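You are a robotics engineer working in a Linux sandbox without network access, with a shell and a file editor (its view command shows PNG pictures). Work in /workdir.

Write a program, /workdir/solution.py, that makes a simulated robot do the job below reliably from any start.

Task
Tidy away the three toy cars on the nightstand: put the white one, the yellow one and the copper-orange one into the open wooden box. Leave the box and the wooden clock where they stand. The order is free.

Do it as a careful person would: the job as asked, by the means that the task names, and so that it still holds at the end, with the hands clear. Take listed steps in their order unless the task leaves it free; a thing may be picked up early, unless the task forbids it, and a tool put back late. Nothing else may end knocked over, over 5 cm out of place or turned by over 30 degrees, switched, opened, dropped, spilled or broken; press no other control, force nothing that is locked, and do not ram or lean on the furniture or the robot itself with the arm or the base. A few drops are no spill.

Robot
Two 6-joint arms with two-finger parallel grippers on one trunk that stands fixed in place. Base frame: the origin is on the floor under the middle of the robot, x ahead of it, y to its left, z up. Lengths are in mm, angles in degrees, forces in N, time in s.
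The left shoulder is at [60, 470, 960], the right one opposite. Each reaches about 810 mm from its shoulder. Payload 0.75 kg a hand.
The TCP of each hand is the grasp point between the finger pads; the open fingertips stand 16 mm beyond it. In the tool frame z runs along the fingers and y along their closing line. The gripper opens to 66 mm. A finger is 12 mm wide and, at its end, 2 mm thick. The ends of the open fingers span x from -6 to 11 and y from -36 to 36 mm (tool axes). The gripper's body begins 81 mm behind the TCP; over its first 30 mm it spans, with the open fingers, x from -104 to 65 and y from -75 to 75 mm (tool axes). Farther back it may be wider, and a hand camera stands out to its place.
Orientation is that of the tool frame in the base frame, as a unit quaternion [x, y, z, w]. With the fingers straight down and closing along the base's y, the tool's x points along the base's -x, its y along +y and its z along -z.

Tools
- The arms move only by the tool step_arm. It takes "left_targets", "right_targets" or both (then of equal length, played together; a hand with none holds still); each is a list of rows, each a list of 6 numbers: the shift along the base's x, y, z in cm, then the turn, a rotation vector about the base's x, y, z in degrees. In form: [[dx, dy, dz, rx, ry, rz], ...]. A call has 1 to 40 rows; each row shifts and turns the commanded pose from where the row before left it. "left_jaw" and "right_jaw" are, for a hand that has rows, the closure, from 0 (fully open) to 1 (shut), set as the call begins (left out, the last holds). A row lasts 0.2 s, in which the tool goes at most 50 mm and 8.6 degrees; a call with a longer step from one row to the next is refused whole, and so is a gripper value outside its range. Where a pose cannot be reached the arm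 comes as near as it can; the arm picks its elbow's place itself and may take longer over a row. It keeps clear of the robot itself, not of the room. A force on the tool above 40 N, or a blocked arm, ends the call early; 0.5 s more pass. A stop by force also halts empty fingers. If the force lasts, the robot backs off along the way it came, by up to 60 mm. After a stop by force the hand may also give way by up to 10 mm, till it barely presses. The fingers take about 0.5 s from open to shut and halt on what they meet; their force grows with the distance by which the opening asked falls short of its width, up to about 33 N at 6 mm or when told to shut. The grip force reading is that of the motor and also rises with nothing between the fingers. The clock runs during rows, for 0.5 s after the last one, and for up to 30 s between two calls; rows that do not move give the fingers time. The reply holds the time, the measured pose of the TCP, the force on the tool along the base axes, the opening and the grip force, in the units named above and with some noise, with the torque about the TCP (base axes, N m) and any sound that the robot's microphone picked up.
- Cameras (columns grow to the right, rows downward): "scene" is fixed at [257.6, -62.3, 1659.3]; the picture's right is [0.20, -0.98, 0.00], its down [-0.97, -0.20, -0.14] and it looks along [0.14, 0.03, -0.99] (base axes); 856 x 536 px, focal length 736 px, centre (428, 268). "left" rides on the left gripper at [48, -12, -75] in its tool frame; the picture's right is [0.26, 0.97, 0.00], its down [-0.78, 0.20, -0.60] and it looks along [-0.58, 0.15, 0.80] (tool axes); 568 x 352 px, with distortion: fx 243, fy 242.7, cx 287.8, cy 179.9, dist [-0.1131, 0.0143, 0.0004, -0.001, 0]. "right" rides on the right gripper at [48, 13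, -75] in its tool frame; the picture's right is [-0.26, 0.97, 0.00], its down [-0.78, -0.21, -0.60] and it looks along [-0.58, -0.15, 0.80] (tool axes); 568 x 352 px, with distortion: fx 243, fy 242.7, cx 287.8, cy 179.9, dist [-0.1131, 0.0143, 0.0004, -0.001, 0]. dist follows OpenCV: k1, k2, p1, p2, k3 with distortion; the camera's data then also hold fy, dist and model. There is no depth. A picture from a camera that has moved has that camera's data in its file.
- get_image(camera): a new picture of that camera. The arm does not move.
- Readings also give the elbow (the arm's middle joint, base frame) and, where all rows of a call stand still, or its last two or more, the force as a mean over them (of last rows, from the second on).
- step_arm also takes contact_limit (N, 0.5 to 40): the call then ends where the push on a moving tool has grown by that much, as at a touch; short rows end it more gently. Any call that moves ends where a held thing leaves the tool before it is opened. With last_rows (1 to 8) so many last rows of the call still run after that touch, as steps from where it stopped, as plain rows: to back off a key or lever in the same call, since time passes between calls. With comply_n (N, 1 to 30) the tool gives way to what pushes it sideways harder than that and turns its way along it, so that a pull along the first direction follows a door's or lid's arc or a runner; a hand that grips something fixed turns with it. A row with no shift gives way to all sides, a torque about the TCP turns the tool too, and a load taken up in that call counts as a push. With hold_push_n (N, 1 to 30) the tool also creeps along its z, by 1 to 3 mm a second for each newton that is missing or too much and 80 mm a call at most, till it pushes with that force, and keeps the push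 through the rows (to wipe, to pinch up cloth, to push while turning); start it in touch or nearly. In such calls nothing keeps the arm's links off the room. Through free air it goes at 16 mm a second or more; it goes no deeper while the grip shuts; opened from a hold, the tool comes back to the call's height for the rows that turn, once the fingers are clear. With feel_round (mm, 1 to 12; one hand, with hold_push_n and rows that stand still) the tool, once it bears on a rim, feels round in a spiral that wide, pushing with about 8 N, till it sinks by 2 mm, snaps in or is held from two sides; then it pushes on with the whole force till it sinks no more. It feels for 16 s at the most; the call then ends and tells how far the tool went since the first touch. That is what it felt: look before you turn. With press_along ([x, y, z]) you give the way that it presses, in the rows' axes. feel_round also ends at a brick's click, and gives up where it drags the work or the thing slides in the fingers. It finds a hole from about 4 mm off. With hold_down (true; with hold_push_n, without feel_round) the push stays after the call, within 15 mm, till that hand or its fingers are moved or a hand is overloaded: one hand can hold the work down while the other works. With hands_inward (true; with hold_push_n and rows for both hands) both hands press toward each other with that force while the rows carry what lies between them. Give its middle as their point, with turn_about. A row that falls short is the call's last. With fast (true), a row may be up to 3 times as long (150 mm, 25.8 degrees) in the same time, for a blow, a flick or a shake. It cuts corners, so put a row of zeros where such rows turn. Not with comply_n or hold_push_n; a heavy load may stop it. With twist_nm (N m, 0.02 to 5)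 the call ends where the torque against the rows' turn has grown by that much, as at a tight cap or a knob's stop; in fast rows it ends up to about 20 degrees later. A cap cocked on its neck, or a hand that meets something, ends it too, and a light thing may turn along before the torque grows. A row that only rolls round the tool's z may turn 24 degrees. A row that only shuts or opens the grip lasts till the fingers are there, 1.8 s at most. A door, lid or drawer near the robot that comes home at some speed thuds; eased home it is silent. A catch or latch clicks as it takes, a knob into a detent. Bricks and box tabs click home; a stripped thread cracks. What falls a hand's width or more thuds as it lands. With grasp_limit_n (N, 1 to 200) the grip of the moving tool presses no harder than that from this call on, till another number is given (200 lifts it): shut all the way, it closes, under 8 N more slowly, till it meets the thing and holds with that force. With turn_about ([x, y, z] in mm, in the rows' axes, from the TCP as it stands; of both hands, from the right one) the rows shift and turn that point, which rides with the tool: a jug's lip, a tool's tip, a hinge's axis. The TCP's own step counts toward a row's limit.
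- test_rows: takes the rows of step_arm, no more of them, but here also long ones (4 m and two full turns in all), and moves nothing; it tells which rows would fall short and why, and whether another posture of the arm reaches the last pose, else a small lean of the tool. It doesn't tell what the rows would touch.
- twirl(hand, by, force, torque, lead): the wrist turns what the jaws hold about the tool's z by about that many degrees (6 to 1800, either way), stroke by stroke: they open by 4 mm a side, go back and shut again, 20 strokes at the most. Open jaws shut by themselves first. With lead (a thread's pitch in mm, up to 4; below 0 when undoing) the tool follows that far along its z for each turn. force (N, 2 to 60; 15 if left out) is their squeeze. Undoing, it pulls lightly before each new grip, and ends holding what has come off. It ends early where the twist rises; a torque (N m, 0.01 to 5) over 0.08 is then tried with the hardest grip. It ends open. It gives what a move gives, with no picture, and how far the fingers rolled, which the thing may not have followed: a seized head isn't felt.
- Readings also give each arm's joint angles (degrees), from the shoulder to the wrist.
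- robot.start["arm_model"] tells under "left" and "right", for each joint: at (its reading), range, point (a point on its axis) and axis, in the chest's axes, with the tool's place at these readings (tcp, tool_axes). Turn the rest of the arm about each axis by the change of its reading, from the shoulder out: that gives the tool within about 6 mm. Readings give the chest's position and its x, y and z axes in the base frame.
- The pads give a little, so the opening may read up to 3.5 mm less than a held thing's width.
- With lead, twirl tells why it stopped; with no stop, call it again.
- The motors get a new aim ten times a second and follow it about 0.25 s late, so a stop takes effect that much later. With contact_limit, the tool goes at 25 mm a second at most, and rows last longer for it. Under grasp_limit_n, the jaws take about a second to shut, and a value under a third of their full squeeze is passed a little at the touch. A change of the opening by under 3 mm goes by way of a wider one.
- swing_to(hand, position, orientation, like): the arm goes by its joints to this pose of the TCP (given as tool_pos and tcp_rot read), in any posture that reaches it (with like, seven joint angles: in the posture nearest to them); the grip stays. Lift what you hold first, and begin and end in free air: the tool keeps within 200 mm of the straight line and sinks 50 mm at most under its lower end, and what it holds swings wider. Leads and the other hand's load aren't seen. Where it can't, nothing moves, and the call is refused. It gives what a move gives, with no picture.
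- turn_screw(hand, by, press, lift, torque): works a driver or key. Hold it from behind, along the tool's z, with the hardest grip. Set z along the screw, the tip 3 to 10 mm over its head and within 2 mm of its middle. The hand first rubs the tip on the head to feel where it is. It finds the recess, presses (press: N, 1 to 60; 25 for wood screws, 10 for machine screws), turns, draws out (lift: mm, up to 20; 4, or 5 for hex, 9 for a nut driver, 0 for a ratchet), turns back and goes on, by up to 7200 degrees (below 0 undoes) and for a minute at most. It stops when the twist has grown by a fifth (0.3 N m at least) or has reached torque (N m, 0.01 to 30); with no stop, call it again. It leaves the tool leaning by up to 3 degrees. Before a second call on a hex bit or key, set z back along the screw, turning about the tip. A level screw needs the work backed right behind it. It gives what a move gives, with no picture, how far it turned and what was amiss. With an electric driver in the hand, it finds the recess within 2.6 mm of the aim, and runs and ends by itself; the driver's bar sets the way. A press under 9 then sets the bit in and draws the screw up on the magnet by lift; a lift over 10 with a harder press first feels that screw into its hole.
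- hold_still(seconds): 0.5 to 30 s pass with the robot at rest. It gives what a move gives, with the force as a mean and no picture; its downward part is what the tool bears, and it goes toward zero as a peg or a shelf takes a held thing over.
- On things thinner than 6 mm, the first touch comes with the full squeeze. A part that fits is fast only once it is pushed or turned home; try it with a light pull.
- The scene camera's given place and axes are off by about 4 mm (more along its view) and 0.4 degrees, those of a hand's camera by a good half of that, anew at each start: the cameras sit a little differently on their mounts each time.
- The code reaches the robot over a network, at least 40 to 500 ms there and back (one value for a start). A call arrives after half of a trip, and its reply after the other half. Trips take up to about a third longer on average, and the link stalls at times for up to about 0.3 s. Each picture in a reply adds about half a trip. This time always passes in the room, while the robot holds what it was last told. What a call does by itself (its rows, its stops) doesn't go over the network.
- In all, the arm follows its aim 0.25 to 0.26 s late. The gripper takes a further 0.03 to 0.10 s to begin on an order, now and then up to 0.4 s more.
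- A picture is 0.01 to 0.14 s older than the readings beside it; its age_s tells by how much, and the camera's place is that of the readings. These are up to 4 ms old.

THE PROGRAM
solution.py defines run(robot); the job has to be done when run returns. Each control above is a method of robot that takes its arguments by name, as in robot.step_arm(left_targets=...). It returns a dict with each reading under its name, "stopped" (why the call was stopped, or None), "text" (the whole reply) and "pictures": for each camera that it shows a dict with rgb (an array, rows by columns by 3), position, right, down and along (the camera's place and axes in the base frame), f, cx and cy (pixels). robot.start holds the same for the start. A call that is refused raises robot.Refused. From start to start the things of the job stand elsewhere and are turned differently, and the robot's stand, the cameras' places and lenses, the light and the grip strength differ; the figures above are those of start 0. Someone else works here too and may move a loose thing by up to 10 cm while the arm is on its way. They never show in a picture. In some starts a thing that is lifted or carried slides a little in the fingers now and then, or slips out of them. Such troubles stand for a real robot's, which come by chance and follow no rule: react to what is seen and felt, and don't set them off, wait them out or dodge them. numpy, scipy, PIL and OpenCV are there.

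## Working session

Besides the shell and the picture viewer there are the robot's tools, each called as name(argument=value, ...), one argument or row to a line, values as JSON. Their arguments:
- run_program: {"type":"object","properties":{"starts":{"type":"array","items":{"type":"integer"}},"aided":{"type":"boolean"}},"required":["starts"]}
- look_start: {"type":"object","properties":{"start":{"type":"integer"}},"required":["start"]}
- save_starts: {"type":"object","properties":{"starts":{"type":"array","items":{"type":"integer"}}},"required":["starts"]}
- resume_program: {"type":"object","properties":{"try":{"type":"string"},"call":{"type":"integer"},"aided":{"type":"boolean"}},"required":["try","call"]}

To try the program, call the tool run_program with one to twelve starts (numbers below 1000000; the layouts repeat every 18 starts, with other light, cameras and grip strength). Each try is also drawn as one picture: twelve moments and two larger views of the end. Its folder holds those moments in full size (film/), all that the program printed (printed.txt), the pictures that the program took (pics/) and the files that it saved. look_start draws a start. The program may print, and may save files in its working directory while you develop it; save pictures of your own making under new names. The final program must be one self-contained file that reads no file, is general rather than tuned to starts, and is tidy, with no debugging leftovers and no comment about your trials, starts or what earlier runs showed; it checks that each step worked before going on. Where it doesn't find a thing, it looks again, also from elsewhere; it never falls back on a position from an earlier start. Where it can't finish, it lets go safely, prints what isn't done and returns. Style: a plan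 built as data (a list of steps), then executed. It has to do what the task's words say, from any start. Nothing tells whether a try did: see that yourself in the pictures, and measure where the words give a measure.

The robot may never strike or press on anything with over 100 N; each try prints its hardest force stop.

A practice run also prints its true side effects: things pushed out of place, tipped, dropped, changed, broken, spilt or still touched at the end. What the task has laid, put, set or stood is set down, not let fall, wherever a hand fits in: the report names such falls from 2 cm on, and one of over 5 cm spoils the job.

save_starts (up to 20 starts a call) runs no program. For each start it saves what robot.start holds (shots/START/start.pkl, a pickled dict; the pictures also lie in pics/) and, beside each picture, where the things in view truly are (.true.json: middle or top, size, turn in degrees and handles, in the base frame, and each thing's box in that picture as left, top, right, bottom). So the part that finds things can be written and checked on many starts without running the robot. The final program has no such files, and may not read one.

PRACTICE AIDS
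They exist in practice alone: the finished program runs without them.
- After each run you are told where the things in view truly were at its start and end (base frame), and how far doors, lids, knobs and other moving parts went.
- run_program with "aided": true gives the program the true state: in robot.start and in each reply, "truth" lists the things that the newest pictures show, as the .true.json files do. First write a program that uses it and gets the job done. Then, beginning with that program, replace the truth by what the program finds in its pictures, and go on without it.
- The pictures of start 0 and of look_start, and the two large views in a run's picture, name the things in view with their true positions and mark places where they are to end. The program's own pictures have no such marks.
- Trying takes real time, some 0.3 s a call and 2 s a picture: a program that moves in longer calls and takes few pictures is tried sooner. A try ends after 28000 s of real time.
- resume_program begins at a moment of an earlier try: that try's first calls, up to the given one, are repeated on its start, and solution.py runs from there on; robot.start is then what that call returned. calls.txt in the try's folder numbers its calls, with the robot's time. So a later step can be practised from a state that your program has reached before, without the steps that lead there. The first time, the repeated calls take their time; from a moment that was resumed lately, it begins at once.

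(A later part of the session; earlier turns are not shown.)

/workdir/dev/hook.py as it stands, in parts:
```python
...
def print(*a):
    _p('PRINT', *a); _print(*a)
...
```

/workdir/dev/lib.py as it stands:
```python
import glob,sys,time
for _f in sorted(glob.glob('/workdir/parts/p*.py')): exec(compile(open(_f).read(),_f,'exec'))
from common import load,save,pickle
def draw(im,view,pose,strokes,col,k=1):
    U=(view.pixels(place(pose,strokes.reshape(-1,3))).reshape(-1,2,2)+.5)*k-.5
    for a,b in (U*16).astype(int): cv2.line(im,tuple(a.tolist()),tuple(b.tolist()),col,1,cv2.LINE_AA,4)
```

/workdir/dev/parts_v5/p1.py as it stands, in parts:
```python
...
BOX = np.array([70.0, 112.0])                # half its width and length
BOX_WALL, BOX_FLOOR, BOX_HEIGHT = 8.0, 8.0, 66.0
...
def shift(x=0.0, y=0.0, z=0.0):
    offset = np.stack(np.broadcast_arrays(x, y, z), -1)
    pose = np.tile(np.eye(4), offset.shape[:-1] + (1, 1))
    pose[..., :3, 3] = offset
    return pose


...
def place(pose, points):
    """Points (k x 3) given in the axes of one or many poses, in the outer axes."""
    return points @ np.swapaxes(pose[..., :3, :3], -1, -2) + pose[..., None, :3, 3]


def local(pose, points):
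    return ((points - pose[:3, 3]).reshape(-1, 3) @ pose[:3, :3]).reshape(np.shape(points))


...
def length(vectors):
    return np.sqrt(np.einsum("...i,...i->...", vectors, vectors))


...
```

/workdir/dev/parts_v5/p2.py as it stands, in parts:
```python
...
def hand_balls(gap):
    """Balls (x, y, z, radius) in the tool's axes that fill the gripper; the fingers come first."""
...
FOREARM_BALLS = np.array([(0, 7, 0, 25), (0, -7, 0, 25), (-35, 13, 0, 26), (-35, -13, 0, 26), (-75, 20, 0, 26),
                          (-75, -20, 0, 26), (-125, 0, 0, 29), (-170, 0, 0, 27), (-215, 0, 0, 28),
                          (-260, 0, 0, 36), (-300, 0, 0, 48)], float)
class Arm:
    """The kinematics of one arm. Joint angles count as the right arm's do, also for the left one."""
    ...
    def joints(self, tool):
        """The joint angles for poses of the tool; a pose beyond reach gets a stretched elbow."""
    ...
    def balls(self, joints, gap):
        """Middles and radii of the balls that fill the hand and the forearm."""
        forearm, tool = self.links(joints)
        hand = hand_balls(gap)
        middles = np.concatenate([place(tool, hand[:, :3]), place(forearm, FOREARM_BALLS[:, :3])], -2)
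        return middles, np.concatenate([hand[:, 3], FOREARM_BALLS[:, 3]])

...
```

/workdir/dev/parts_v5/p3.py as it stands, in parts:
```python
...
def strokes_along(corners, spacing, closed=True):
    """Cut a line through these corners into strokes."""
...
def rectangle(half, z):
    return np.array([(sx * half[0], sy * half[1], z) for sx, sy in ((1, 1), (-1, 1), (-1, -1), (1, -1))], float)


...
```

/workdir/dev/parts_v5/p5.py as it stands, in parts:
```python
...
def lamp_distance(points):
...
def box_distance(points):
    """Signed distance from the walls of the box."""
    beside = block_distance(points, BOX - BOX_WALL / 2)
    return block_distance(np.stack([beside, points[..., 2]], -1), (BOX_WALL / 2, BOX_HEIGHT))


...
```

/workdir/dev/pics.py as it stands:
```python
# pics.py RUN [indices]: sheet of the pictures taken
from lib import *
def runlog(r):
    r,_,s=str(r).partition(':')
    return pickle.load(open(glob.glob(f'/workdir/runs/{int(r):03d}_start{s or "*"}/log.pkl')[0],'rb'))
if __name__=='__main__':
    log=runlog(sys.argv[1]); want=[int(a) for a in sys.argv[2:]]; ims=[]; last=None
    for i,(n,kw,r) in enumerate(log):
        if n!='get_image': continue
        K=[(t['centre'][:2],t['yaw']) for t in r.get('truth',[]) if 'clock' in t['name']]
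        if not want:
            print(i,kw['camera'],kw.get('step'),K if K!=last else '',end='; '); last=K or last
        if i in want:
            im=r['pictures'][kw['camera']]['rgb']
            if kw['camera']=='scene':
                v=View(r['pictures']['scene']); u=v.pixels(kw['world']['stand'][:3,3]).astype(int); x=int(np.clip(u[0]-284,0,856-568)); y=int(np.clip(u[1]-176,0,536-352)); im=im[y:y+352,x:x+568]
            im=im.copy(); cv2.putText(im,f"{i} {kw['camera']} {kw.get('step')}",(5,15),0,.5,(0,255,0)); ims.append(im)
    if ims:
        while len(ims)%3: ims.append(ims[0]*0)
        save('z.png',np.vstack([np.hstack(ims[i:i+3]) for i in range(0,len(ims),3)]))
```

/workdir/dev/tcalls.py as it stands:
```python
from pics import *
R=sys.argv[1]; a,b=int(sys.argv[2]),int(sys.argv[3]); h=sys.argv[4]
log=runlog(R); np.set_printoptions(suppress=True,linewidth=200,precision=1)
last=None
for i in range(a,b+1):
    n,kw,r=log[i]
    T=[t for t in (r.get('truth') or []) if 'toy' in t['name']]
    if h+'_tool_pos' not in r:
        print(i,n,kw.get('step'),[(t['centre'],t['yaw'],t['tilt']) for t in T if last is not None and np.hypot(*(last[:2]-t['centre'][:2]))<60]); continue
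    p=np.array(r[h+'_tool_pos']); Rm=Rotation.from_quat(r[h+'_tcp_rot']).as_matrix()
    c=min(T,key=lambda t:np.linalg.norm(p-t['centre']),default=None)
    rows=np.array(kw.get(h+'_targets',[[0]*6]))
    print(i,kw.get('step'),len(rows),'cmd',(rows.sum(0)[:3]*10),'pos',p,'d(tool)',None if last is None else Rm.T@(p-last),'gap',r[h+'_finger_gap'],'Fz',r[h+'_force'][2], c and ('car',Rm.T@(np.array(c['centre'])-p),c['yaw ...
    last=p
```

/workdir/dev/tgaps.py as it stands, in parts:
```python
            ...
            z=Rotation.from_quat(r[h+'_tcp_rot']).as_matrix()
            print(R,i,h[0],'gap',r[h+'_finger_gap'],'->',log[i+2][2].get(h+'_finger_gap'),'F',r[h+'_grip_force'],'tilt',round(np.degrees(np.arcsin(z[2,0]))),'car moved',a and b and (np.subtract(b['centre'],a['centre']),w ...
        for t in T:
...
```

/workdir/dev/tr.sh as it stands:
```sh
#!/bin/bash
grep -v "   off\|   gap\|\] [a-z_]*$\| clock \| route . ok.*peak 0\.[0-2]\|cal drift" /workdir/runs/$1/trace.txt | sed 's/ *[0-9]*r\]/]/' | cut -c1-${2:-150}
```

```bash
cd /workdir/dev; export OMP_NUM_THREADS=1 OPENBLAS_NUM_THREADS=1; python toff.py 14; (NP=2 timeout 3000 python tplan.py -m 1,2,3,4,5,6 > out/moved_v6.txt 2>&1 &)
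```

```text
tilt  pre_x pred_x seen_x pred_z seen_z touch-grip gap reach
[[-40.   -0.5   3.5   7.8  -6.9  -2.8   3.7  26.4 239.   14.   45.   85. ]
 [-40.    0.6   2.4   1.4   4.4   8.1  -5.6  26.4 549.9  14.   50.  161. ]
 [-35.   -3.4  -1.8  -0.6  -1.6   2.5   2.   26.5 649.9  14.   44.  163. ]
 [-35.    3.4   3.1   2.3 -10.5 -12.4   6.   23.3 661.8  14.   45.  162. ]
 [-30.   -0.9   3.8   2.9  -1.    3.   -1.7  26.5 640.5  14.   50.   74. ]
 [-25.   -1.    3.1   3.1   2.8   2.3  -3.2  26.2 424.7  14.   44.   56. ]
 [-25.    1.6   2.3   1.5  -3.4  -0.1   2.7  26.6 352.   14.   45.   39. ]
 [-25.    2.3   5.3   5.4   1.    2.5  -1.8  26.2 594.1  14.   44.  209. ]
 [-20.   -0.    2.8   2.3  -2.2  -1.9   2.1  26.8 458.8  14.   41.   79. ]
 [ -5.    1.   -0.7  -0.1   2.    4.3  -2.3  26.6 422.9  14.   50.   32. ]
 [  0.   -1.7  -1.   -1.2   1.    3.3  -1.6  26.6 546.   14.   50.  113. ]
 [ 10.   -3.2  -1.9  -5.4  -3.9   3.5   3.8  26.3 569.1  14.   41.  133. ]
 [ 10.    1.9  -2.8  -2.6  -3.8  -3.2   1.7  26.4 593.3  14.   44.  107. ]
 [ 35.   -1.3   0.9  -0.9  -2.9  -1.8   2.9  26.7 290.5  14.   45.  212. ]]
std seen 3.1992425761771317 seen-pred 1.6702880719632698 pred 2.457220909996056
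```

```bash
cd /workdir; dev/tr.sh 014_start45 170 | grep -v " room \| cars r[1-9]\|  box (" | sed -n '/PLACED/,$p' | sed -n '14,200p'; cd dev; export OMP_NUM_THREADS=1 OPENBLAS_NUM_THREADS=1; python tgaps.py 14:45 14:41 | sed 's/array//; s/tilt after lift/tal/'
```

```text
[ 79  226s]    shut 0.0 -> 26.4 [0.  0.2 0.4]
[ 80  228s]  route l ok L12 B14 K193 C56 o4 J21 peak 1.21 to [408. 177. 802.]
[ 85  244s]   load 0.71 moved [-7.8 -0.4 -1.8] yaw -1 pitch 10 err(-3,4|-1)
[ 85  244s]  sighted box {'loose': True} (441,205,692|100) err(2,4|-1) rim 0.21 n 62 moved [1. 1. 1.] tilt [-0.3  0.1]
[ 85  244s]  sighted box {'loose': False} (440,204,691|100) err(1,3|-1) rim 0.21 n 62 moved [-0.  1.  0.] tilt [0. 0.]
[ 85  244s]  route l ok L14 B26 K196 C47 o52 J19 peak 0.32 to [413. 177. 803.]
[ 86  254s] set_down gripz 705.0 restz 717.5 tilt -40->-34 cost 0.48
[100  273s]    touch True z 725.7 2.9/8 2.9/8 3.3/8 3.0/9 0.3/13 1.2/11 -0.1/-6 -0.4/-7 0.1/-10 0.0/-12 0.0/-12 -1.3/-12
[104  282s]  cars r0 w (410,180,709|-4) err(-2,2|-1) 0.86;
[104  282s]  sighted (410,180,711|-4) err(-2,2|-1) in tool [-45.6  -4.1  80.2]
[104  282s]   PLACED wanted [-22.  34.] error [ 4.7 -2.9] yaw -6
[109  299s]  cars r0 w (412,180,709|-3) err(0,2|-0) 0.75; y (591,73,701|-154) err(3,3|-2) 0.63; c (385,219,709|-163) err(2,3|1) 0.44;
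[109  299s] MOVE yellow left cost 1.74 skew -20 roll -10 tilt 35->38 grip (586,73,712|-167) rest (477,229,709|35) BOX
[110  312s]  route l ok L20 B27 K93 C38 o51 J4 peak 0.32 to [551.  78. 760.]
[115  327s]  cars r0 y (596,74,701|-153) err(8,4|-1) 0.86;
[115  327s]  sighted (593,73,701|-153) err(5,3|-1) in tool [ 0.8  3.4 73.4]
[115  327s]  route l ok L11 B19 K63 C7 o147 J6 peak 0.62 to [576.  77. 734.]
[119  338s]  cars r0 y (592,73,701|-152) err(4,3|-0) 0.89;
[119  338s]  sighted (590,73,702|-153) err(2,3|-1) in tool [ 4.   1.9 36.5]
[119  338s] grip gripz 715.0 restz 715.9 tilt 30->38 cost 0.25
[126  350s]    touch True z 727.3 -0.2/9 0.3/-7 0.4/-4 -0.1/-7 -2.1/-4
[126  350s] PRINT Trouble: the left hand met something above the yellow car
[127  351s]  route l ok L13 B14 K58 C7 o136 J2 peak 0.55 to [552.  77. 762.]
[134  374s]  cars r0 w (412,180,709|-4) err(0,2|-1) 0.75; y (591,73,701|-154) err(3,3|-2) 0.63; c (385,219,709|-163) err(2,2|1) 0.46;
[134  374s] MOVE yellow left cost 1.94 skew -20 roll 10 tilt -35->-30 grip (586,73,712|13) rest (340,396,701|100) relay
[135  386s]  route l ok L21 B27 K115 C38 o54 J4 peak 0.31 to [551.  78. 760.]
[141  406s]  cars r0 y (587,71,701|-153) err(-1,1|-1) 0.84;
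[141  406s]  sighted (589,71,700|-153) err(1,1|-1) in tool [-8.6  0.9 69.9]
[141  406s]  route l ok L20 B17 K106 C9 o149 J6 peak 0.32 to [570.  74. 730.]
[143  412s]  cars r0 y (589,71,701|-153) err(1,1|-1) 0.86;
[143  412s]  sighted (590,71,699|-153) err(2,1|-1) in tool [-6.4  0.7 35.2]
[143  412s] grip gripz 709.8 restz 707.9 tilt -35->-30 cost 0.49
[151  425s]    touch True z 715.8 3.0/5 0.1/6 4.5/10 0.2/12 0.4/13 -3.8/1
[160  437s]    touch True z 715.1 1.6/7 4.9/9 0.3/11 0.3/13 -2.8/0
[161  439s]    shut 0.0 -> 23.3 [ 0.8 -0.6  1.2]
[162  439s]   load 0.40 moved [ 4.7 -3.9 -5.2] yaw 8 pitch -8 err(0,10|-22)
[162  439s]   load 0.76 moved [  2.3   2.4 -11.4] yaw 2 pitch 1 err(2,1|-3)
[162  439s]   load 0.56 moved [ 2.9  1.7 -6.7] yaw -14 pitch 14 err(2,2|9)
[164  444s]  route l ok L19 B26 K96 C73 o49 J4 peak 0.39 to [334. 429. 760.]
[170  464s]   load 0.77 moved [-0.2  0.4  0.1] yaw 0 pitch 2 err(-1,-2|-2)
[170  464s] set_down gripz 709.8 restz 707.9 tilt -35->-30 cost 0.49
[182  481s]    touch True z 721.1 3.6/8 3.0/8 3.3/11 1.5/16 -0.1/0 -0.1/-5 -0.1/-7 -0.1/-12 -1.6/-13
[186  488s]  cars r0 y (343,397,701|100) err(-2,-2|-1) 0.89;
[186  488s]  sighted (343,397,702|100) err(-2,-2|-1) in tool [-1.7 -3.  69.5]
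[189  497s]  cars r0 w (410,185,709|-2) err(1,2|-0) 0.75; y (346,402,701|100) err(1,3|-1) 0.72; c (382,223,709|-161) err(2,2|1) 0.45;
[189  497s] MOVE yellow left cost 0.33 skew 0 roll 0 tilt 35->39 grip (345,406,708|100) rest (467,236,709|43) BOX
[194  521s]  cars r0 y (346,392,701|100) err(1,-7|-1) 0.76;
[194  521s]  sighted (346,397,701|100) err(1,-2|-1) in tool [-8.7 -3.8 73.5]
[196  526s]  cars r0 y (347,395,701|100) err(2,-4|-1) 0.82;
[196  526s]  sighted (346,398,702|101) err(1,-1|-0) in tool [ 0.3  0.2 30.1]
[196  526s] grip gripz 708.1 restz 716.4 tilt 35->39 cost 0.25
[205  541s]    touch True z 711.0 2.6/8 2.8/9 1.9/13 0.4/24 -0.4/-8 -0.3/-10
[206  543s]    shut 0.0 -> 26.7 [-0.3 -0.4  0.3]
[212  559s]   load 0.71 moved [ 0.9  0.  -0.8] yaw -1 pitch -0 err(3,4|-2)
[212  559s]  sighted box {'loose': True} (438,215,691|101) err(2,8|-1) rim 0.29 n 76 moved [0. 5. 0.] tilt [-0.4  0.1]
[212  559s]  sighted box {'loose': False} (439,212,691|102) err(3,5|0) rim 0.29 n 75 moved [2. 3. 0.] tilt [0. 0.]
[213  568s] set_down gripz 708.1 restz 714.8 tilt 35->42 cost 0.25
[225  586s]    touch True z 720.0 3.2/7 3.1/8 3.3/10 0.1/11 1.6/12 0.0/-4 0.0/-8 0.0/-7 -0.2/-9 -0.3/-8
[232  607s]  cars r0 w (410,185,709|-2) err(1,2|0) 0.76; y (476,239,709|-145) err(2,3|-3) 0.66; c (382,223,709|-161) err(2,2|1) 0.45;
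[232  607s] MOVE None
[232  607s] PRINT All three cars are in the box.
14:45 35 l gap 26.6 -> 26.6 F 26.8 tilt 25 car moved (([ 0., -1.,  0.]), -2.0) tal 0
14:45 79 l gap 26.4 -> 26.4 F 27.2 tilt 39 car moved (([1., 3., 1.]), -17.0) tal 10
   BOX MOVED 14:45 152 grip [-3.  4.  0.] 1.0
14:45 161 l gap 23.3 -> 23.3 F 26.8 tilt 34 car moved (([ 2., -5.,  0.]), -14.0) tal 2
14:45 206 l gap 26.7 -> 26.7 F 27.2 tilt -35 car moved (([-3.,  0.,  0.]), 0.0) tal 0
14:41 75 r gap 26.8 -> 26.7 F 21.0 tilt 20 car moved (([0., 0., 0.]), 0.0) tal 0
14:41 127 r gap 26.3 -> 26.3 F 21.1 tilt -11 car moved (([ 1., -1.,  0.]), 1.0) tal 0
14:41 187 l gap 26.6 -> 0.0 F 21.4 tilt 20 car moved (([-2., -1.,  0.]), 0.0) tal 0
14:41 223 l gap 26.7 -> 0.0 F 21.1 tilt 20 car moved (([-1.,  1.,  0.]), 5.0) tal 0
14:41 247 l gap 26.9 -> 26.9 F 21.0 tilt 29 car moved (([-2.,  2.,  0.]), 12.0) tal 179
14:41 313 r gap 26.7 -> 26.7 F 21.4 tilt -16 car moved (([ 0., -1.,  0.]), 5.0) tal 178
```

```bash
cd /workdir; dev/tr.sh 014_start41 170 | grep -v "route\| room \| cars r[1-9]\|  box (" | sed -n '/MOVE copper/,$p' | cut -c1-140
```

```text
[166  544s] MOVE copper left cost 0.41 skew 0 roll 0 tilt -20->-20 grip (478,43,708|-57) rest (369,27,701|20) relay
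[170  557s]  cars r0 c (464,26,701|-59) err(-2,-20|-3) 0.83;
[170  557s]  sighted (464,25,698|-59) err(-2,-21|-3) in tool [ 3.2 21.  73.7]
[172  562s]  cars r0 c (464,22,701|-59) err(-2,-24|-3) 0.85;
[172  562s]  sighted (463,23,699|-59) err(-3,-23|-3) in tool [-1.1  2.  29.5]
[172  562s] grip gripz 706.5 restz 708.1 tilt -20->-20 cost 0.40
[186  580s]    touch True z 707.9 3.6/5 2.7/6 2.3/5 2.3/9 0.0/13 0.0/-6 -0.1/-7 0.0/-7 0.0/-8 -0.4/-8 -0.5/-10
[187  581s]    shut 0.0 -> 26.6 [ 0.1 -0.2  0.6]
[189  588s] STOPPED stopped in row 10 (left hand): the held thing left the tool; the commanded pose is now the measured one
[190  590s] PRINT Trouble: the copper car slipped out of the fingers
[193  597s]  cars r0 w (420,-140,709|-105) err(5,-9|-0) 0.66; y (371,-149,709|95) err(4,-11|1) 0.65; c (456,-11,701|-88) err(3,-8|3) 0.44;
[198  622s]  cars r0 c (456,-8,701|-91) err(3,-5|-0) 0.74;
[201  638s] MOVE copper left cost 0.40 skew 0 roll 0 tilt -20->-20 grip (456,-6,708|-91) rest (394,27,701|-160) relay
[205  652s]  cars r0 c (454,-19,701|-94) err(1,-16|-3) 0.70;
[205  652s]  sighted (454,-20,696|-94) err(1,-17|-3) in tool [ 7.4 -0.5 72.9]
[207  656s]  cars r0 c (453,-23,701|-94) err(0,-20|-3) 0.69;
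[207  656s]  sighted (453,-22,697|-94) err(-0,-19|-3) in tool [-0.1  0.8 32.3]
[207  656s] grip gripz 704.2 restz 708.1 tilt -20->-20 cost 0.38
[222  676s]    touch True z 704.9 3.7/6 1.1/7 5.4/8 0.4/9 0.3/12 0.0/-7 0.0/-7 -0.4/-6 0.3/-7 0.0/-9 -0.2/-8 -0.3/-8
[223  678s]    shut 0.0 -> 26.7 [ 0.2 -0.2  0.8]
[225  683s] STOPPED stopped in row 7 (left hand): the held thing left the tool; the commanded pose is now the measured one
[226  684s] PRINT Trouble: the copper car slipped out of the fingers
[229  692s]  cars r0 w (420,-140,709|-105) err(5,-9|-0) 0.66; y (371,-149,709|95) err(4,-11|1) 0.65; c (514,-10,701|88) err(6,-9|-0) 0.44;
[229  692s] MOVE copper left cost 0.52 skew 5 roll -5 tilt -30->-30 grip (511,-6,710|-89) rest (344,28,701|40) relay
[233  718s]  cars r0 c (505,-18,701|-95) err(-3,-17|-3) 0.57;
[233  718s]  sighted (512,-11,697|-94) err(4,-10|-2) in tool [ 3.1  7.9 76. ]
[235  723s]  cars r0 c (511,-16,701|-94) err(3,-15|-2) 0.59;
[235  723s]  sighted (512,-12,698|-92) err(4,-11|0) in tool [ 0.4  2.1 35.4]
[235  723s] grip gripz 706.8 restz 707.9 tilt -30->-30 cost 0.43
[246  738s]    touch True z 706.3 3.3/9 2.0/8 1.6/7 4.1/9 -0.4/9 0.2/14 -0.3/-4 -0.2/-4 -0.2/-7
[247  740s]    shut 0.0 -> 26.9 [ 0.5 -0.2  0.3]
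[251  749s]   load 0.34 moved [-7.9 -0.4  0.6] yaw 0 pitch -4 err(9,-10|-1)
[251  749s] set_down gripz 706.8 restz 707.9 tilt -30->-30 cost 0.43
[267  768s]    touch True z 708.3 1.5/7 2.7/5 3.5/6 3.9/7 1.3/9 0.6/12 -0.1/-4 -0.2/-6 -0.1/-8 0.3/-7 -0.3/-9 0.5/-11 -0.3/-11 -1.8/-11
[271  774s]  cars r0 c (347,34,701|-140) err(9,-9|0) 0.64;
[271  774s]  sighted (346,34,697|-140) err(8,-9|0) in tool [-7.   1.7 65.7]
[274  782s]  cars r0 w (420,-140,709|-105) err(5,-9|-0) 0.66; y (371,-149,709|95) err(4,-11|1) 0.65; c (342,34,701|40) err(4,-9|-0) 0.59;
[274  782s] MOVE copper right cost 0.24 skew 0 roll 0 tilt 25->32 grip (340,31,708|-140) rest (476,-164,709|-14) BOX
[279  805s]  cars r0 c (343,35,701|40) err(5,-8|-0) 0.52;
[279  805s]  sighted (343,35,701|40) err(5,-8|-0) in tool [-1.2 -0.2 70. ]
[281  811s]  cars r0 c (312,9,701|-140) err(-26,-34|-0) 0.55;
[281  811s] PRINT Trouble: the copper car is not where it should be
[287  830s]  cars r0 w (420,-140,709|-105) err(5,-9|-0) 0.66; y (371,-149,709|95) err(4,-11|1) 0.65; c (342,34,701|40) err(4,-9|-0) 0.59;
[293  851s]  cars r0 c (347,25,701|-139) err(9,-18|1) 0.60;
[295  859s] MOVE copper right cost 0.29 skew 0 roll 0 tilt 15->26 grip (346,23,708|-139) rest (473,-145,709|24) BOX
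[300  879s]  cars r0 c (342,34,701|40) err(4,-9|0) 0.60;
[300  879s]  sighted (341,34,702|40) err(3,-9|0) in tool [-2.6 13.9 67. ]
[302  884s]  cars r0 c (342,33,701|40) err(4,-10|-0) 0.53;
[302  884s]  sighted (341,34,702|40) err(3,-9|0) in tool [ 1.8 -0.7 32.3]
[302  884s] grip gripz 708.6 restz 717.2 tilt 15->26 cost 0.19
[312  898s]    touch True z 710.9 1.8/5 3.8/8 1.1/5 0.2/10 0.1/-5 -0.2/-5 -0.3/-6 -0.2/-7
[313  899s]    shut 0.0 -> 26.7 [0.6 0.1 0.4]
[317  910s]   load 0.19 moved [-3.  -0.3  1.5] yaw 0 pitch -1 err(3,-11|-0)
[317  910s]  sighted box {'loose': True} (418,-151,691|95) err(4,-10|-0) rim 0.27 n 111 moved [-1. -0.  0.] tilt [ 0.4 -0.1]
[317  910s]  sighted box {'loose': False} (418,-151,691|95) err(4,-10|-0) rim 0.28 n 111 moved [-1. -0.  0.] tilt [0. 0.]
[318  922s] set_down gripz 708.6 restz 717.5 tilt 15->24 cost 0.23
[332  942s]    touch True z 721.4 2.7/7 2.0/6 3.3/6 2.9/8 1.4/9 0.0/12 0.0/-4 -0.3/-7 0.0/-7 -0.2/-6 -0.3/-10
[339  963s]  cars r0 w (420,-140,709|-105) err(5,-9|-0) 0.67; y (371,-149,709|94) err(4,-11|0) 0.65; c (477,-157,709|-161) err(7,-10|-0) 0.3
[343  986s]  cars r0 c (483,-156,709|20) err(13,-9|1) 0.47;
[345  996s] MOVE None
[345  996s] PRINT All three cars are in the box.
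```

```bash
cd /workdir/dev; export OMP_NUM_THREADS=1 OPENBLAS_NUM_THREADS=1; cat >> tcalls.py <<'EOF'
if '-j' in sys.argv:
    for i in range(a,b+1):
        n,kw,r=log[i]
        if h+'_joint angles' in r: print(i,np.array(r[h+'_joint angles']),np.array(r[h+'_force']),[ (t['centre'],t['yaw']) for t in r.get('truth',[]) if 'box' in t['name']])
EOF
python tcalls.py 14:45 117 126 left -j | sed 's/array//'; python tcalls.py 14:45 142 161 left -j| sed 's/array//';  python tcalls.py 12:27 109 122 left -j| sed 's/array//'
```

```text
117 close_in 8 cmd [60.5 60.1 -1.9] pos [582.6  77.3 730.5] d(tool) None gap 50.7 Fz 6.9 ('car', ([10.9, -0.6, 26.8]), -152.0, 0)
118 close_in 4 cmd [-0.6 -7.1 29.2] pos [576.6  78.1 733.1] d(tool) [ 3.4  1.3 -5.5] gap 50.7 Fz -9.2 ('car', ([ 7.8, -1.9, 32.2]), -152.0, 0)
119 get_image close_in [([588.0, 70.0, 703.0], -152.0, 0)]
120 grip 8 cmd [  8.5   4.9 -35.1] pos [589.4  76.1 725.2] d(tool) [-6.  -2.5 13.7] gap 50.7 Fz 6.0 ('car', ([13.7,  0.7, 18.5]), -152.0, 0)
121 grip 1 cmd [ 0.7 -0.8 -2.4] pos [590.   76.  723.3] d(tool) [0.4 0.3 1.9] gap 50.7 Fz 7.8 ('car', ([13.3,  0.4, 16.6]), -152.0, 0)
122 grip 1 cmd [ 0.2 -0.  -2.9] pos [591.3  75.2 723.5] d(tool) [-0.9 -1.1  0.6] gap 50.7 Fz 9.4 ('car', ([14.2,  1.5, 15.9]), -152.0, 0)
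123 grip 1 cmd [ 3.6 -4.8 22.1] pos [590.9  75.2 723.2] d(tool) [0.5 0.2 0. ] gap 50.7 Fz -6.8 ('car', ([13.8,  1.2, 15.9]), -152.0, 0)
124 grip 1 cmd [ 0.2 -0.2  1.5] pos [589.9  75.8 722.8] d(tool) [ 0.8  0.9 -0.3] gap 50.7 Fz -4.3 ('car', ([12.9,  0.3, 16.2]), -152.0, 0)
125 grip 1 cmd [ 0.2 -0.2  1.5] pos [589.7  76.  722.9] d(tool) [ 0.1  0.2 -0.2] gap 50.7 Fz -6.6 ('car', ([12.8,  0.1, 16.4]), -152.0, 0)
126 grip 1 cmd [ 0.2 -0.2  1.5] pos [590.1  75.8 725. ] d(tool) [-1.3 -0.8 -1.5] gap 50.7 Fz -3.9 ('car', ([14.1,  0.9, 18. ]), -152.0, 0)
117 [ 41.5  62.9   0.   56.1 -27.6  34.6  78.1] [-16.3  14.6   6.9] [([439.0, 201.0, 724.0], 101.0)]
118 [ 42.   61.3   0.   59.  -29.5  33.3  79.9] [ 13.7 -11.3  -9.2] [([439.0, 201.0, 724.0], 101.0)]
120 [ 41.2  64.9   0.   53.3 -27.2  35.   77.1] [-13.5  11.5   6. ] [([439.0, 201.0, 724.0], 101.0)]
121 [ 41.2  65.3   0.   52.8 -27.2  35.1  77.1] [-16.8  16.8   7.8] [([439.0, 201.0, 724.0], 101.0)]
122 [ 41.2  65.5   0.   52.3 -27.2  35.1  77.1] [-16.   15.2   9.4] [([439.0, 201.0, 724.0], 101.0)]
123 [ 41.3  65.5   0.   52.5 -27.6  35.1  77.1] [ 20.1 -17.7  -6.8] [([439.0, 202.0, 724.0], 101.0)]
124 [ 41.3  65.5   0.   52.5 -27.4  35.4  77. ] [-2.7  3.2 -4.3] [([439.0, 202.0, 724.0], 101.0)]
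125 [ 41.3  65.4   0.   52.5 -27.2  35.6  77. ] [ 1.4 -0.9 -6.6] [([439.0, 202.0, 724.0], 101.0)]
126 [ 41.3  65.4   0.   52.  -26.9  36.2  76.8] [-5.9  6.8 -3.9] [([439.0, 202.0, 724.0], 101.0)]
142 close_in 12 cmd [ 17.6  -3.7 -30.3] pos [572.6  75.7 729. ] d(tool) None gap 50.3 Fz 5.5 ('car', ([-3.5,  2.3, 30.5]), -152.0, 0)
143 get_image close_in [([588.0, 70.0, 703.0], -152.0, 0)]
144 grip 8 cmd [12.6 -3.4 -7.2] pos [583.3  71.8 720.7] d(tool) [ 3.2  3.6 13.3] gap 50.3 Fz 7.8 ('car', ([-6.4, -1.1, 17.2]), -152.0, 0)
145 grip 1 cmd [ 0.6 -0.7 -2.5] pos [585.   70.5 718.7] d(tool) [-0.   1.1  2.7] gap 50.3 Fz 8.3 ('car', ([-6.4, -2.2, 14.5]), -152.0, 0)
146 grip 1 cmd [ 0.2 -0.2 -2.9] pos [586.   70.4 715.7] d(tool) [-0.9 -0.4  3. ] gap 50.3 Fz 4.8 ('car', ([-5.5, -1.9, 11.5]), -152.0, 0)
147 grip 1 cmd [ 0. -0. -3.] pos [586.7  70.  715.6] d(tool) [0.4 0.5 0.5] gap 50.3 Fz 5.8 ('car', ([-5.9, -2.4, 10.9]), -152.0, 0)
148 grip 1 cmd [ 0. -0. -3.] pos [585.9  70.8 711.1] d(tool) [-3.  -1.8  3.1] gap 50.3 Fz 9.7 ('car', ([-3. , -0.6,  7.8]), -152.0, 0)
149 grip 1 cmd [ 0. -0. -3.] pos [586.2  70.4 710.9] d(tool) [0.  0.4 0.4] gap 50.9 Fz 11.9 ('car', ([-3. , -1. ,  7.5]), -152.0, 0)
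150 grip 1 cmd [ 0. -0. -3.] pos [587.3  69.8 710.5] d(tool) [0.5 0.6 1. ] gap 50.6 Fz 12.8 ('car', ([-3.8, -0.6,  6.5]), -153.0, 0)
151 grip 1 cmd [ 6.  -6.1 25.7] pos [588.2  67.9 714.3] d(tool) [ 2.4  2.7 -2.4] gap 50.4 Fz 1.1 ('car', ([-6.4, -2.4,  9. ]), -155.0, 0)
152 grip 6 cmd [-3.2  7.5  6.9] pos [581.4  76.6 711.4] d(tool) [-5.2 -9.9 -2.3] gap 50.4 Fz -11.6 ('car', ([-1.1,  7.6, 11.4]), -155.0, 0)
153 grip 3 cmd [ 2.3 -4.2 13.4] pos [582.6  76.4 717.8] d(tool) [ 4.4  1.6 -4.5] gap 50.4 Fz -8.8 ('car', ([-5.6,  6.1, 15.8]), -155.0, 0)
154 grip 2 cmd [-0.6 -1.4  1.1] pos [583.5  73.7 720.9] d(tool) [ 1.8  3.4 -1.8] gap 50.4 Fz -10.9 ('car', ([-7.5,  2.5, 17.6]), -155.0, 0)
155 grip 1 cmd [ -5.5   5.4 -31.8] pos [584.4  71.8 717.9] d(tool) [-1.4  1.3  3.1] gap 50.4 Fz 6.8 ('car', ([-6.2,  1.1, 14.5]), -155.0, 0)
156 grip 1 cmd [ 0. -0. -3.] pos [584.5  71.3 716.3] d(tool) [-0.9  0.2  1.4] gap 50.4 Fz 7.0 ('car', ([-5.3,  0.9, 13.1]), -155.0, 0)
157 grip 1 cmd [ 0. -0. -3.] pos [583.4  72.2 711.4] d(tool) [-3.4 -2.   3.2] gap 50.4 Fz 9.0 ('car', ([-1.9,  2.9,  9.9]), -155.0, 0)
158 grip 1 cmd [ 0. -0. -3.] pos [583.9  71.7 711.1] d(tool) [0.1 0.5 0.6] gap 50.6 Fz 11.1 ('car', ([-2. ,  2.5,  9.3]), -155.0, 0)
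159 grip 1 cmd [ 0. -0. -3.] pos [584.3  71.2 710.8] d(tool) [0.  0.5 0.5] gap 50.6 Fz 12.9 ('car', ([-2.1,  2. ,  8.7]), -155.0, 0)
160 grip 1 cmd [ 3.8 -5.2 22.5] pos [586.1  70.2 713.6] d(tool) [ 2.8  1.8 -1.1] gap 50.6 Fz 0.2 ('car', ([-4.9,  0.2,  9.8]), -155.0, 0)
161 grip 4 cmd [0. 0. 0.] pos [586.9  69.6 714.8] d(tool) [ 1.2  0.9 -0.4] gap 23.3 Fz 0.7 ('car', ([-5.6,  4.3, 11.9]), -169.0, 2)
142 [ 43.7  61.7   0.   60.5 -39.1  33.  -96.4] [-5.9  4.1  5.5] [([439.0, 202.0, 724.0], 101.0)]
144 [  43.1   65.4    0.    54.3  -35.6   35.  -100.8] [-17.2  15.2   7.8] [([439.0, 202.0, 724.0], 101.0)]
145 [  43.1   66.1    0.    53.2  -35.3   35.3 -101.2] [-16.6  16.2   8.3] [([439.0, 202.0, 724.0], 101.0)]
146 [  43.    66.6    0.    52.8  -35.4   35.1 -101.1] [-3.6  1.7  4.8] [([439.0, 202.0, 724.0], 101.0)]
147 [  43.    66.7    0.    52.8  -35.8   34.6 -100.6] [-1.9  0.6  5.8] [([439.0, 202.0, 724.0], 101.0)]
148 [  43.    67.2    0.    52.6  -35.9   34.6 -100.5] [-14.   13.1   9.7] [([439.0, 203.0, 724.0], 101.0)]
149 [  43.    67.3    0.    52.4  -36.    34.6 -100.3] [-16.7  14.7  11.9] [([439.0, 203.0, 724.0], 101.0)]
150 [  43.    67.4    0.    52.3  -36.5   34.3 -100.1] [-15.   13.9  12.8] [([439.0, 203.0, 724.0], 101.0)]
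151 [  43.    67.5    0.    51.3  -35.4   35.1 -101. ] [-9.2 10.1  1.1] [([439.0, 203.0, 724.0], 101.0)]
152 [ 42.8  65.5   0.   55.9 -36.6  33.4 -99.7] [ 17.6 -19.1 -11.6] [([436.0, 207.0, 724.0], 102.0)]
153 [  42.9   65.1    0.    55.3  -36.    34.7 -100.6] [-0.8  1.2 -8.8] [([436.0, 207.0, 724.0], 102.0)]
154 [  42.9   64.9    0.    55.2  -35.8   34.3 -100.3] [ 13.4 -12.6 -10.9] [([436.0, 207.0, 724.0], 102.0)]
155 [ 43.   65.7   0.   54.3 -35.9  34.2 -99.8] [-7.2  6.7  6.8] [([436.0, 207.0, 724.0], 102.0)]
156 [ 43.   65.9   0.   54.3 -36.2  33.9 -99.8] [-7.1  5.3  7. ] [([436.0, 207.0, 724.0], 102.0)]
157 [ 43.   66.4   0.   54.3 -36.2  33.7 -99.8] [-14.7  13.8   9. ] [([436.0, 207.0, 724.0], 102.0)]
158 [ 43.   66.5   0.   54.1 -36.3  33.6 -99.8] [-17.   14.   11.1] [([436.0, 207.0, 724.0], 102.0)]
159 [ 43.   66.6   0.   54.  -36.7  33.5 -99.4] [-15.3  12.9  12.9] [([436.0, 207.0, 724.0], 102.0)]
160 [ 43.   66.7   0.   53.2 -36.5  34.1 -99.6] [-8.6  9.8  0.2] [([436.0, 207.0, 724.0], 102.0)]
161 [ 43.   66.7   0.   53.1 -36.7  34.1 -99.5] [ 2.6 -2.   0.7] [([436.0, 207.0, 724.0], 102.0)]
109 close_in 13 cmd [ 22.5   0.3 -27.3] pos [569.   74.6 733.4] d(tool) None gap 49.5 Fz 7.2 ('car', ([ 2.7, -1.2, 36. ]), -152.0, 0)
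110 get_image close_in [([588.0, 70.0, 703.0], -152.0, 0)]
111 grip 6 cmd [  7.1   1.  -11.6] pos [575.9  74.9 721.9] d(tool) [ 0.8  1.5 13.3] gap 49.5 Fz 8.2 ('car', ([ 1.9, -2.9, 22.7]), -152.0, 0)
112 grip 1 cmd [ 1.8 -0.2 -2.4] pos [577.2  74.3 719.7] d(tool) [ 0.3 -0.4  2.6] gap 49.5 Fz 6.1 ('car', ([ 1.5, -2.6, 20.1]), -152.0, 0)
113 grip 1 cmd [ 1.8 -0.2 -2.4] pos [579.3  73.7 719.6] d(tool) [-1.5 -0.8  1.3] gap 49.5 Fz 10.1 ('car', ([ 3. , -1.7, 18.8]), -152.0, 0)
114 grip 1 cmd [ 1.8 -0.2 -2.4] pos [582.4  72.  719.7] d(tool) [-2.2 -2.   1.9] gap 49.5 Fz 11.0 ('car', ([ 5.3,  0.4, 16.9]), -152.0, 0)
115 grip 1 cmd [ 1.8 -0.2 -2.4] pos [584.1  71.  719.1] d(tool) [-0.8 -1.1  1.6] gap 49.5 Fz 11.1 ('car', ([ 6.2,  1.4, 15.3]), -152.0, 0)
116 grip 1 cmd [ 1.8 -0.2 -2.4] pos [584.7  70.9 713.9] d(tool) [2.4 0.8 4.6] gap 49.6 Fz 12.1 ('car', ([ 3.6,  0.7, 10.8]), -152.0, 0)
117 grip 1 cmd [ 1.8 -0.2 -2.4] pos [586.6  69.5 713.9] d(tool) [-1.2 -1.6  1.2] gap 49.7 Fz 13.8 ('car', ([4.9, 2.3, 9.6]), -152.0, 0)
118 grip 1 cmd [ 1.8 -0.2 -2.4] pos [588.   68.3 713.7] d(tool) [-0.8 -1.3  1.1] gap 49.9 Fz 15.8 ('car', ([5.6, 3.6, 8.5]), -152.0, 0)
119 grip 1 cmd [  2.4 -10.1  27.3] pos [587.8  69.  713.9] d(tool) [-0.1  0.7 -0.3] gap 49.7 Fz -3.7 ('car', ([5.7, 2.9, 8.9]), -152.0, 0)
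120 grip 1 cmd [ 0.3 -0.2  1.5] pos [587.8  69.3 714. ] d(tool) [-0.1  0.3 -0.1] gap 49.7 Fz -3.8 ('car', ([5.9, 2.6, 9. ]), -152.0, 0)
121 grip 1 cmd [ 0.3 -0.2  1.5] pos [587.5  69.9 714.4] d(tool) [-0.1  0.6 -0.5] gap 49.7 Fz -2.1 ('car', ([6. , 2. , 9.5]), -152.0, 0)
122 grip 4 cmd [0. 0. 0.] pos [588.2  69.1 715.1] d(tool) [-0.8 -1.  -0.1] gap 26.5 Fz -1.2 ('car', ([ 9.1, -2.7,  8. ]), -171.0, 2)
109 [ 44.1  61.1   0.   60.7 -38.5  34.2  82.5] [-15.   13.9   7.2] [([438.0, 199.0, 724.0], 101.0)]
111 [ 43.6  63.8   0.   57.4 -37.7  34.7  81.2] [-15.9  15.1   8.2] [([438.0, 199.0, 724.0], 101.0)]
112 [ 43.5  64.4   0.   56.6 -37.5  34.8  80.9] [-15.3  14.    6.1] [([438.0, 199.0, 724.0], 101.0)]
113 [ 43.4  64.8   0.   55.8 -37.3  34.9  80.4] [-15.8  15.1  10.1] [([438.0, 199.0, 724.0], 101.0)]
114 [ 43.4  65.4   0.   54.6 -37.1  35.2  79.7] [-17.   16.4  11. ] [([438.0, 199.0, 724.0], 101.0)]
115 [ 43.3  66.    0.   53.4 -36.5  35.7  79.1] [-16.2  15.3  11.1] [([438.0, 199.0, 724.0], 101.0)]
116 [ 43.3  67.    0.   52.4 -36.1  35.9  78.9] [-18.2  16.3  12.1] [([438.0, 200.0, 724.0], 101.0)]
117 [ 43.3  67.4   0.   51.5 -35.8  36.2  78.6] [-20.7  17.7  13.8] [([438.0, 200.0, 724.0], 101.0)]
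118 [ 43.2  67.9   0.   50.5 -35.5  36.4  78.2] [-22.5  17.4  15.8] [([438.0, 200.0, 724.0], 101.0)]
119 [ 43.2  67.9   0.   50.4 -35.4  36.8  77.8] [-0.1  1.  -3.7] [([438.0, 200.0, 724.0], 101.0)]
120 [ 43.2  67.9   0.   50.4 -35.4  36.9  77.8] [-1.2  3.4 -3.8] [([438.0, 200.0, 724.0], 101.0)]
121 [ 43.2  67.9   0.   50.4 -35.4  37.1  77.8] [-6.2  7.1 -2.1] [([438.0, 200.0, 724.0], 101.0)]
122 [ 43.3  67.8   0.   50.4 -35.8  36.9  78.5] [ 14.6 -13.2  -1.2] [([438.0, 200.0, 724.0], 101.0)]
```

```bash
cd /workdir/dev; export OMP_NUM_THREADS=1 OPENBLAS_NUM_THREADS=1; python pics.py 14:45 109 119 143 162 189 134
```

```text
(no output)
```

View /workdir/dev/z.png

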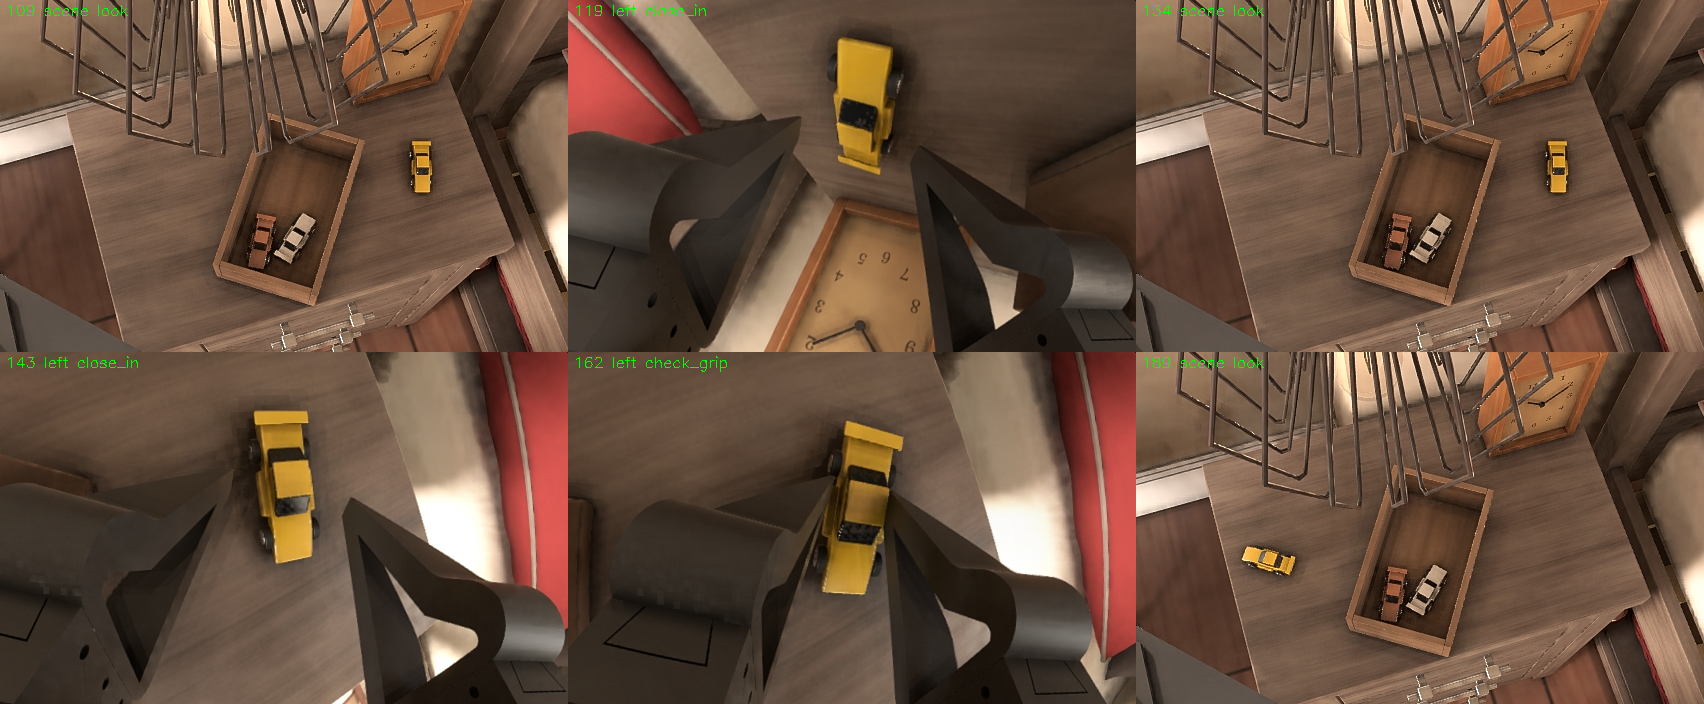

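```bash
cd /workdir/dev; export OMP_NUM_THREADS=1 OPENBLAS_NUM_THREADS=1; cat > tnear.py <<'EOF'
from pics import *
np.set_printoptions(suppress=True,linewidth=200,precision=1)
for R,h,calls,pic in (('14:45','left',(120,121,122),134),('14:45','left',(144,146,147,148,150,152,156,157,159),162),('12:27','left',(111,112,113,114,115,116,118),127)):
    log=runlog(R); H=log[pic][1]['hands'][h]; arm=Arm(h,log[0][2]); arm.drift=log[pic][1]['drift']; W=log[pic][1]['world']
    for i in calls:
        r=log[i][2]; T=shift(*r[h+'_tool_pos']); T[:3,:3]=Rotation.from_quat(r[h+'_tcp_rot']).as_matrix()
        q=arm.joints(shift(*arm.drift)@T)+H['offsets']; m,rad=arm.balls(q,50.)
        d=box_distance(local(W['box'],m))-rad; o=np.argsort(d)[:3]; hb=np.vstack([hand_balls(50.),FOREARM_BALLS])
        tool=arm.tool(q)
        rim=place(W['box'],strokes_along(rectangle(BOX,BOX_HEIGHT),3)[:,0]); near=rim[length(rim-m[o[0]]).argmin()]
        print(R,i,'z',tool[2,3].round(1),[(k,hb[k].round().tolist(),d[k].round(1)) for k in o.tolist()],'rim in tool',local(tool,near),'lamp',(lamp_distance(local(W['lamp'],m))-rad).min().round())
EOF
python tnear.py | sed 's/np.float64//g'; cat out/moved_v6.txt | grep -c "===" ; grep -B3 STUCK out/moved_v6.txt | cut -c1-170
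```

```text
14:45 120 z 727.4 [(31, [9.0, 58.0, -95.0, 18.0], (13.5)), (27, [-9.0, 58.0, -95.0, 18.0], (21.4)), (22, [-15.0, 38.0, -60.0, 14.0], (22.2))] rim in tool [ 21.1  74.2 -70.8] lamp 12.0
14:45 121 z 725.5 [(31, [9.0, 58.0, -95.0, 18.0], (11.9)), (27, [-9.0, 58.0, -95.0, 18.0], (19.7)), (22, [-15.0, 38.0, -60.0, 14.0], (21.6))] rim in tool [ 20.6  74.1 -72.6] lamp 12.0
14:45 122 z 725.8 [(31, [9.0, 58.0, -95.0, 18.0], (12.0)), (27, [-9.0, 58.0, -95.0, 18.0], (19.8)), (22, [-15.0, 38.0, -60.0, 14.0], (22.4))] rim in tool [ 21.3  75.  -73.4] lamp 13.0
14:45 144 z 722.2 [(24, [-9.0, -58.0, -95.0, 18.0], (11.9)), (28, [9.0, -58.0, -95.0, 18.0], (21.1)), (10, [-15.0, -38.0, -60.0, 14.0], (24.7))] rim in tool [-22.7 -75.1 -74.7] lamp 23.0
14:45 146 z 717.2 [(24, [-9.0, -58.0, -95.0, 18.0], (8.2)), (28, [9.0, -58.0, -95.0, 18.0], (16.8)), (10, [-15.0, -38.0, -60.0, 14.0], (26.4))] rim in tool [-21.9 -75.7 -80.6] lamp 24.0
14:45 147 z 717.0 [(24, [-9.0, -58.0, -95.0, 18.0], (7.6)), (28, [9.0, -58.0, -95.0, 18.0], (16.2)), (11, [15.0, -38.0, -60.0, 14.0], (26.6))] rim in tool [-19.3 -76.  -79.9] lamp 24.0
14:45 148 z 712.6 [(24, [-9.0, -58.0, -95.0, 18.0], (3.9)), (28, [9.0, -58.0, -95.0, 18.0], (12.2)), (11, [15.0, -38.0, -60.0, 14.0], (25.0))] rim in tool [-18.9 -74.4 -84.4] lamp 25.0
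14:45 150 z 712.0 [(24, [-9.0, -58.0, -95.0, 18.0], (3.7)), (28, [9.0, -58.0, -95.0, 18.0], (11.7)), (11, [15.0, -38.0, -60.0, 14.0], (26.0))] rim in tool [-16.6 -75.4 -84.4] lamp 26.0
14:45 152 z 712.8 [(24, [-9.0, -58.0, -95.0, 18.0], (1.4)), (28, [9.0, -58.0, -95.0, 18.0], (10.8)), (11, [15.0, -38.0, -60.0, 14.0], (18.9))] rim in tool [-20.  -68.2 -82.6] lamp 22.0
14:45 156 z 717.7 [(24, [-9.0, -58.0, -95.0, 18.0], (6.9)), (28, [9.0, -58.0, -95.0, 18.0], (15.8)), (11, [15.0, -38.0, -60.0, 14.0], (24.9))] rim in tool [-20.3 -74.3 -79.9] lamp 23.0
14:45 157 z 712.8 [(24, [-9.0, -58.0, -95.0, 18.0], (2.7)), (28, [9.0, -58.0, -95.0, 18.0], (11.3)), (11, [15.0, -38.0, -60.0, 14.0], (23.0))] rim in tool [-17.5 -72.5 -82.9] lamp 24.0
14:45 159 z 712.3 [(24, [-9.0, -58.0, -95.0, 18.0], (2.6)), (28, [9.0, -58.0, -95.0, 18.0], (10.9)), (11, [15.0, -38.0, -60.0, 14.0], (24.0))] rim in tool [-17.2 -73.5 -84.1] lamp 24.0
12:27 111 z 720.4 [(31, [9.0, 58.0, -95.0, 18.0], (7.7)), (27, [-9.0, 58.0, -95.0, 18.0], (17.4)), (23, [15.0, 38.0, -60.0, 14.0], (19.5))] rim in tool [ 23.1  69.4 -76.7] lamp 17.0
12:27 112 z 718.2 [(31, [9.0, 58.0, -95.0, 18.0], (5.9)), (27, [-9.0, 58.0, -95.0, 18.0], (15.4)), (23, [15.0, 38.0, -60.0, 14.0], (20.3))] rim in tool [ 20.3  69.9 -77.6] lamp 17.0
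12:27 113 z 718.1 [(31, [9.0, 58.0, -95.0, 18.0], (6.1)), (27, [-9.0, 58.0, -95.0, 18.0], (15.6)), (23, [15.0, 38.0, -60.0, 14.0], (21.3))] rim in tool [ 21.8  70.7 -79. ] lamp 17.0
12:27 114 z 718.2 [(31, [9.0, 58.0, -95.0, 18.0], (6.5)), (27, [-9.0, 58.0, -95.0, 18.0], (15.8)), (23, [15.0, 38.0, -60.0, 14.0], (23.3))] rim in tool [ 21.4  72.5 -79.6] lamp 18.0
12:27 115 z 717.6 [(31, [9.0, 58.0, -95.0, 18.0], (6.8)), (27, [-9.0, 58.0, -95.0, 18.0], (15.8)), (23, [15.0, 38.0, -60.0, 14.0], (24.7))] rim in tool [ 19.7  74.  -79.3] lamp 19.0
12:27 116 z 712.3 [(31, [9.0, 58.0, -95.0, 18.0], (3.0)), (27, [-9.0, 58.0, -95.0, 18.0], (11.4)), (22, [-15.0, 38.0, -60.0, 14.0], (24.1))] rim in tool [ 17.4  73.5 -83.6] lamp 20.0
12:27 118 z 712.1 [(31, [9.0, 58.0, -95.0, 18.0], (4.3)), (27, [-9.0, 58.0, -95.0, 18.0], (12.1)), (22, [-15.0, 38.0, -60.0, 14.0], (26.9))] rim in tool [ 16.5  76.3 -84.5] lamp 21.0
4
```

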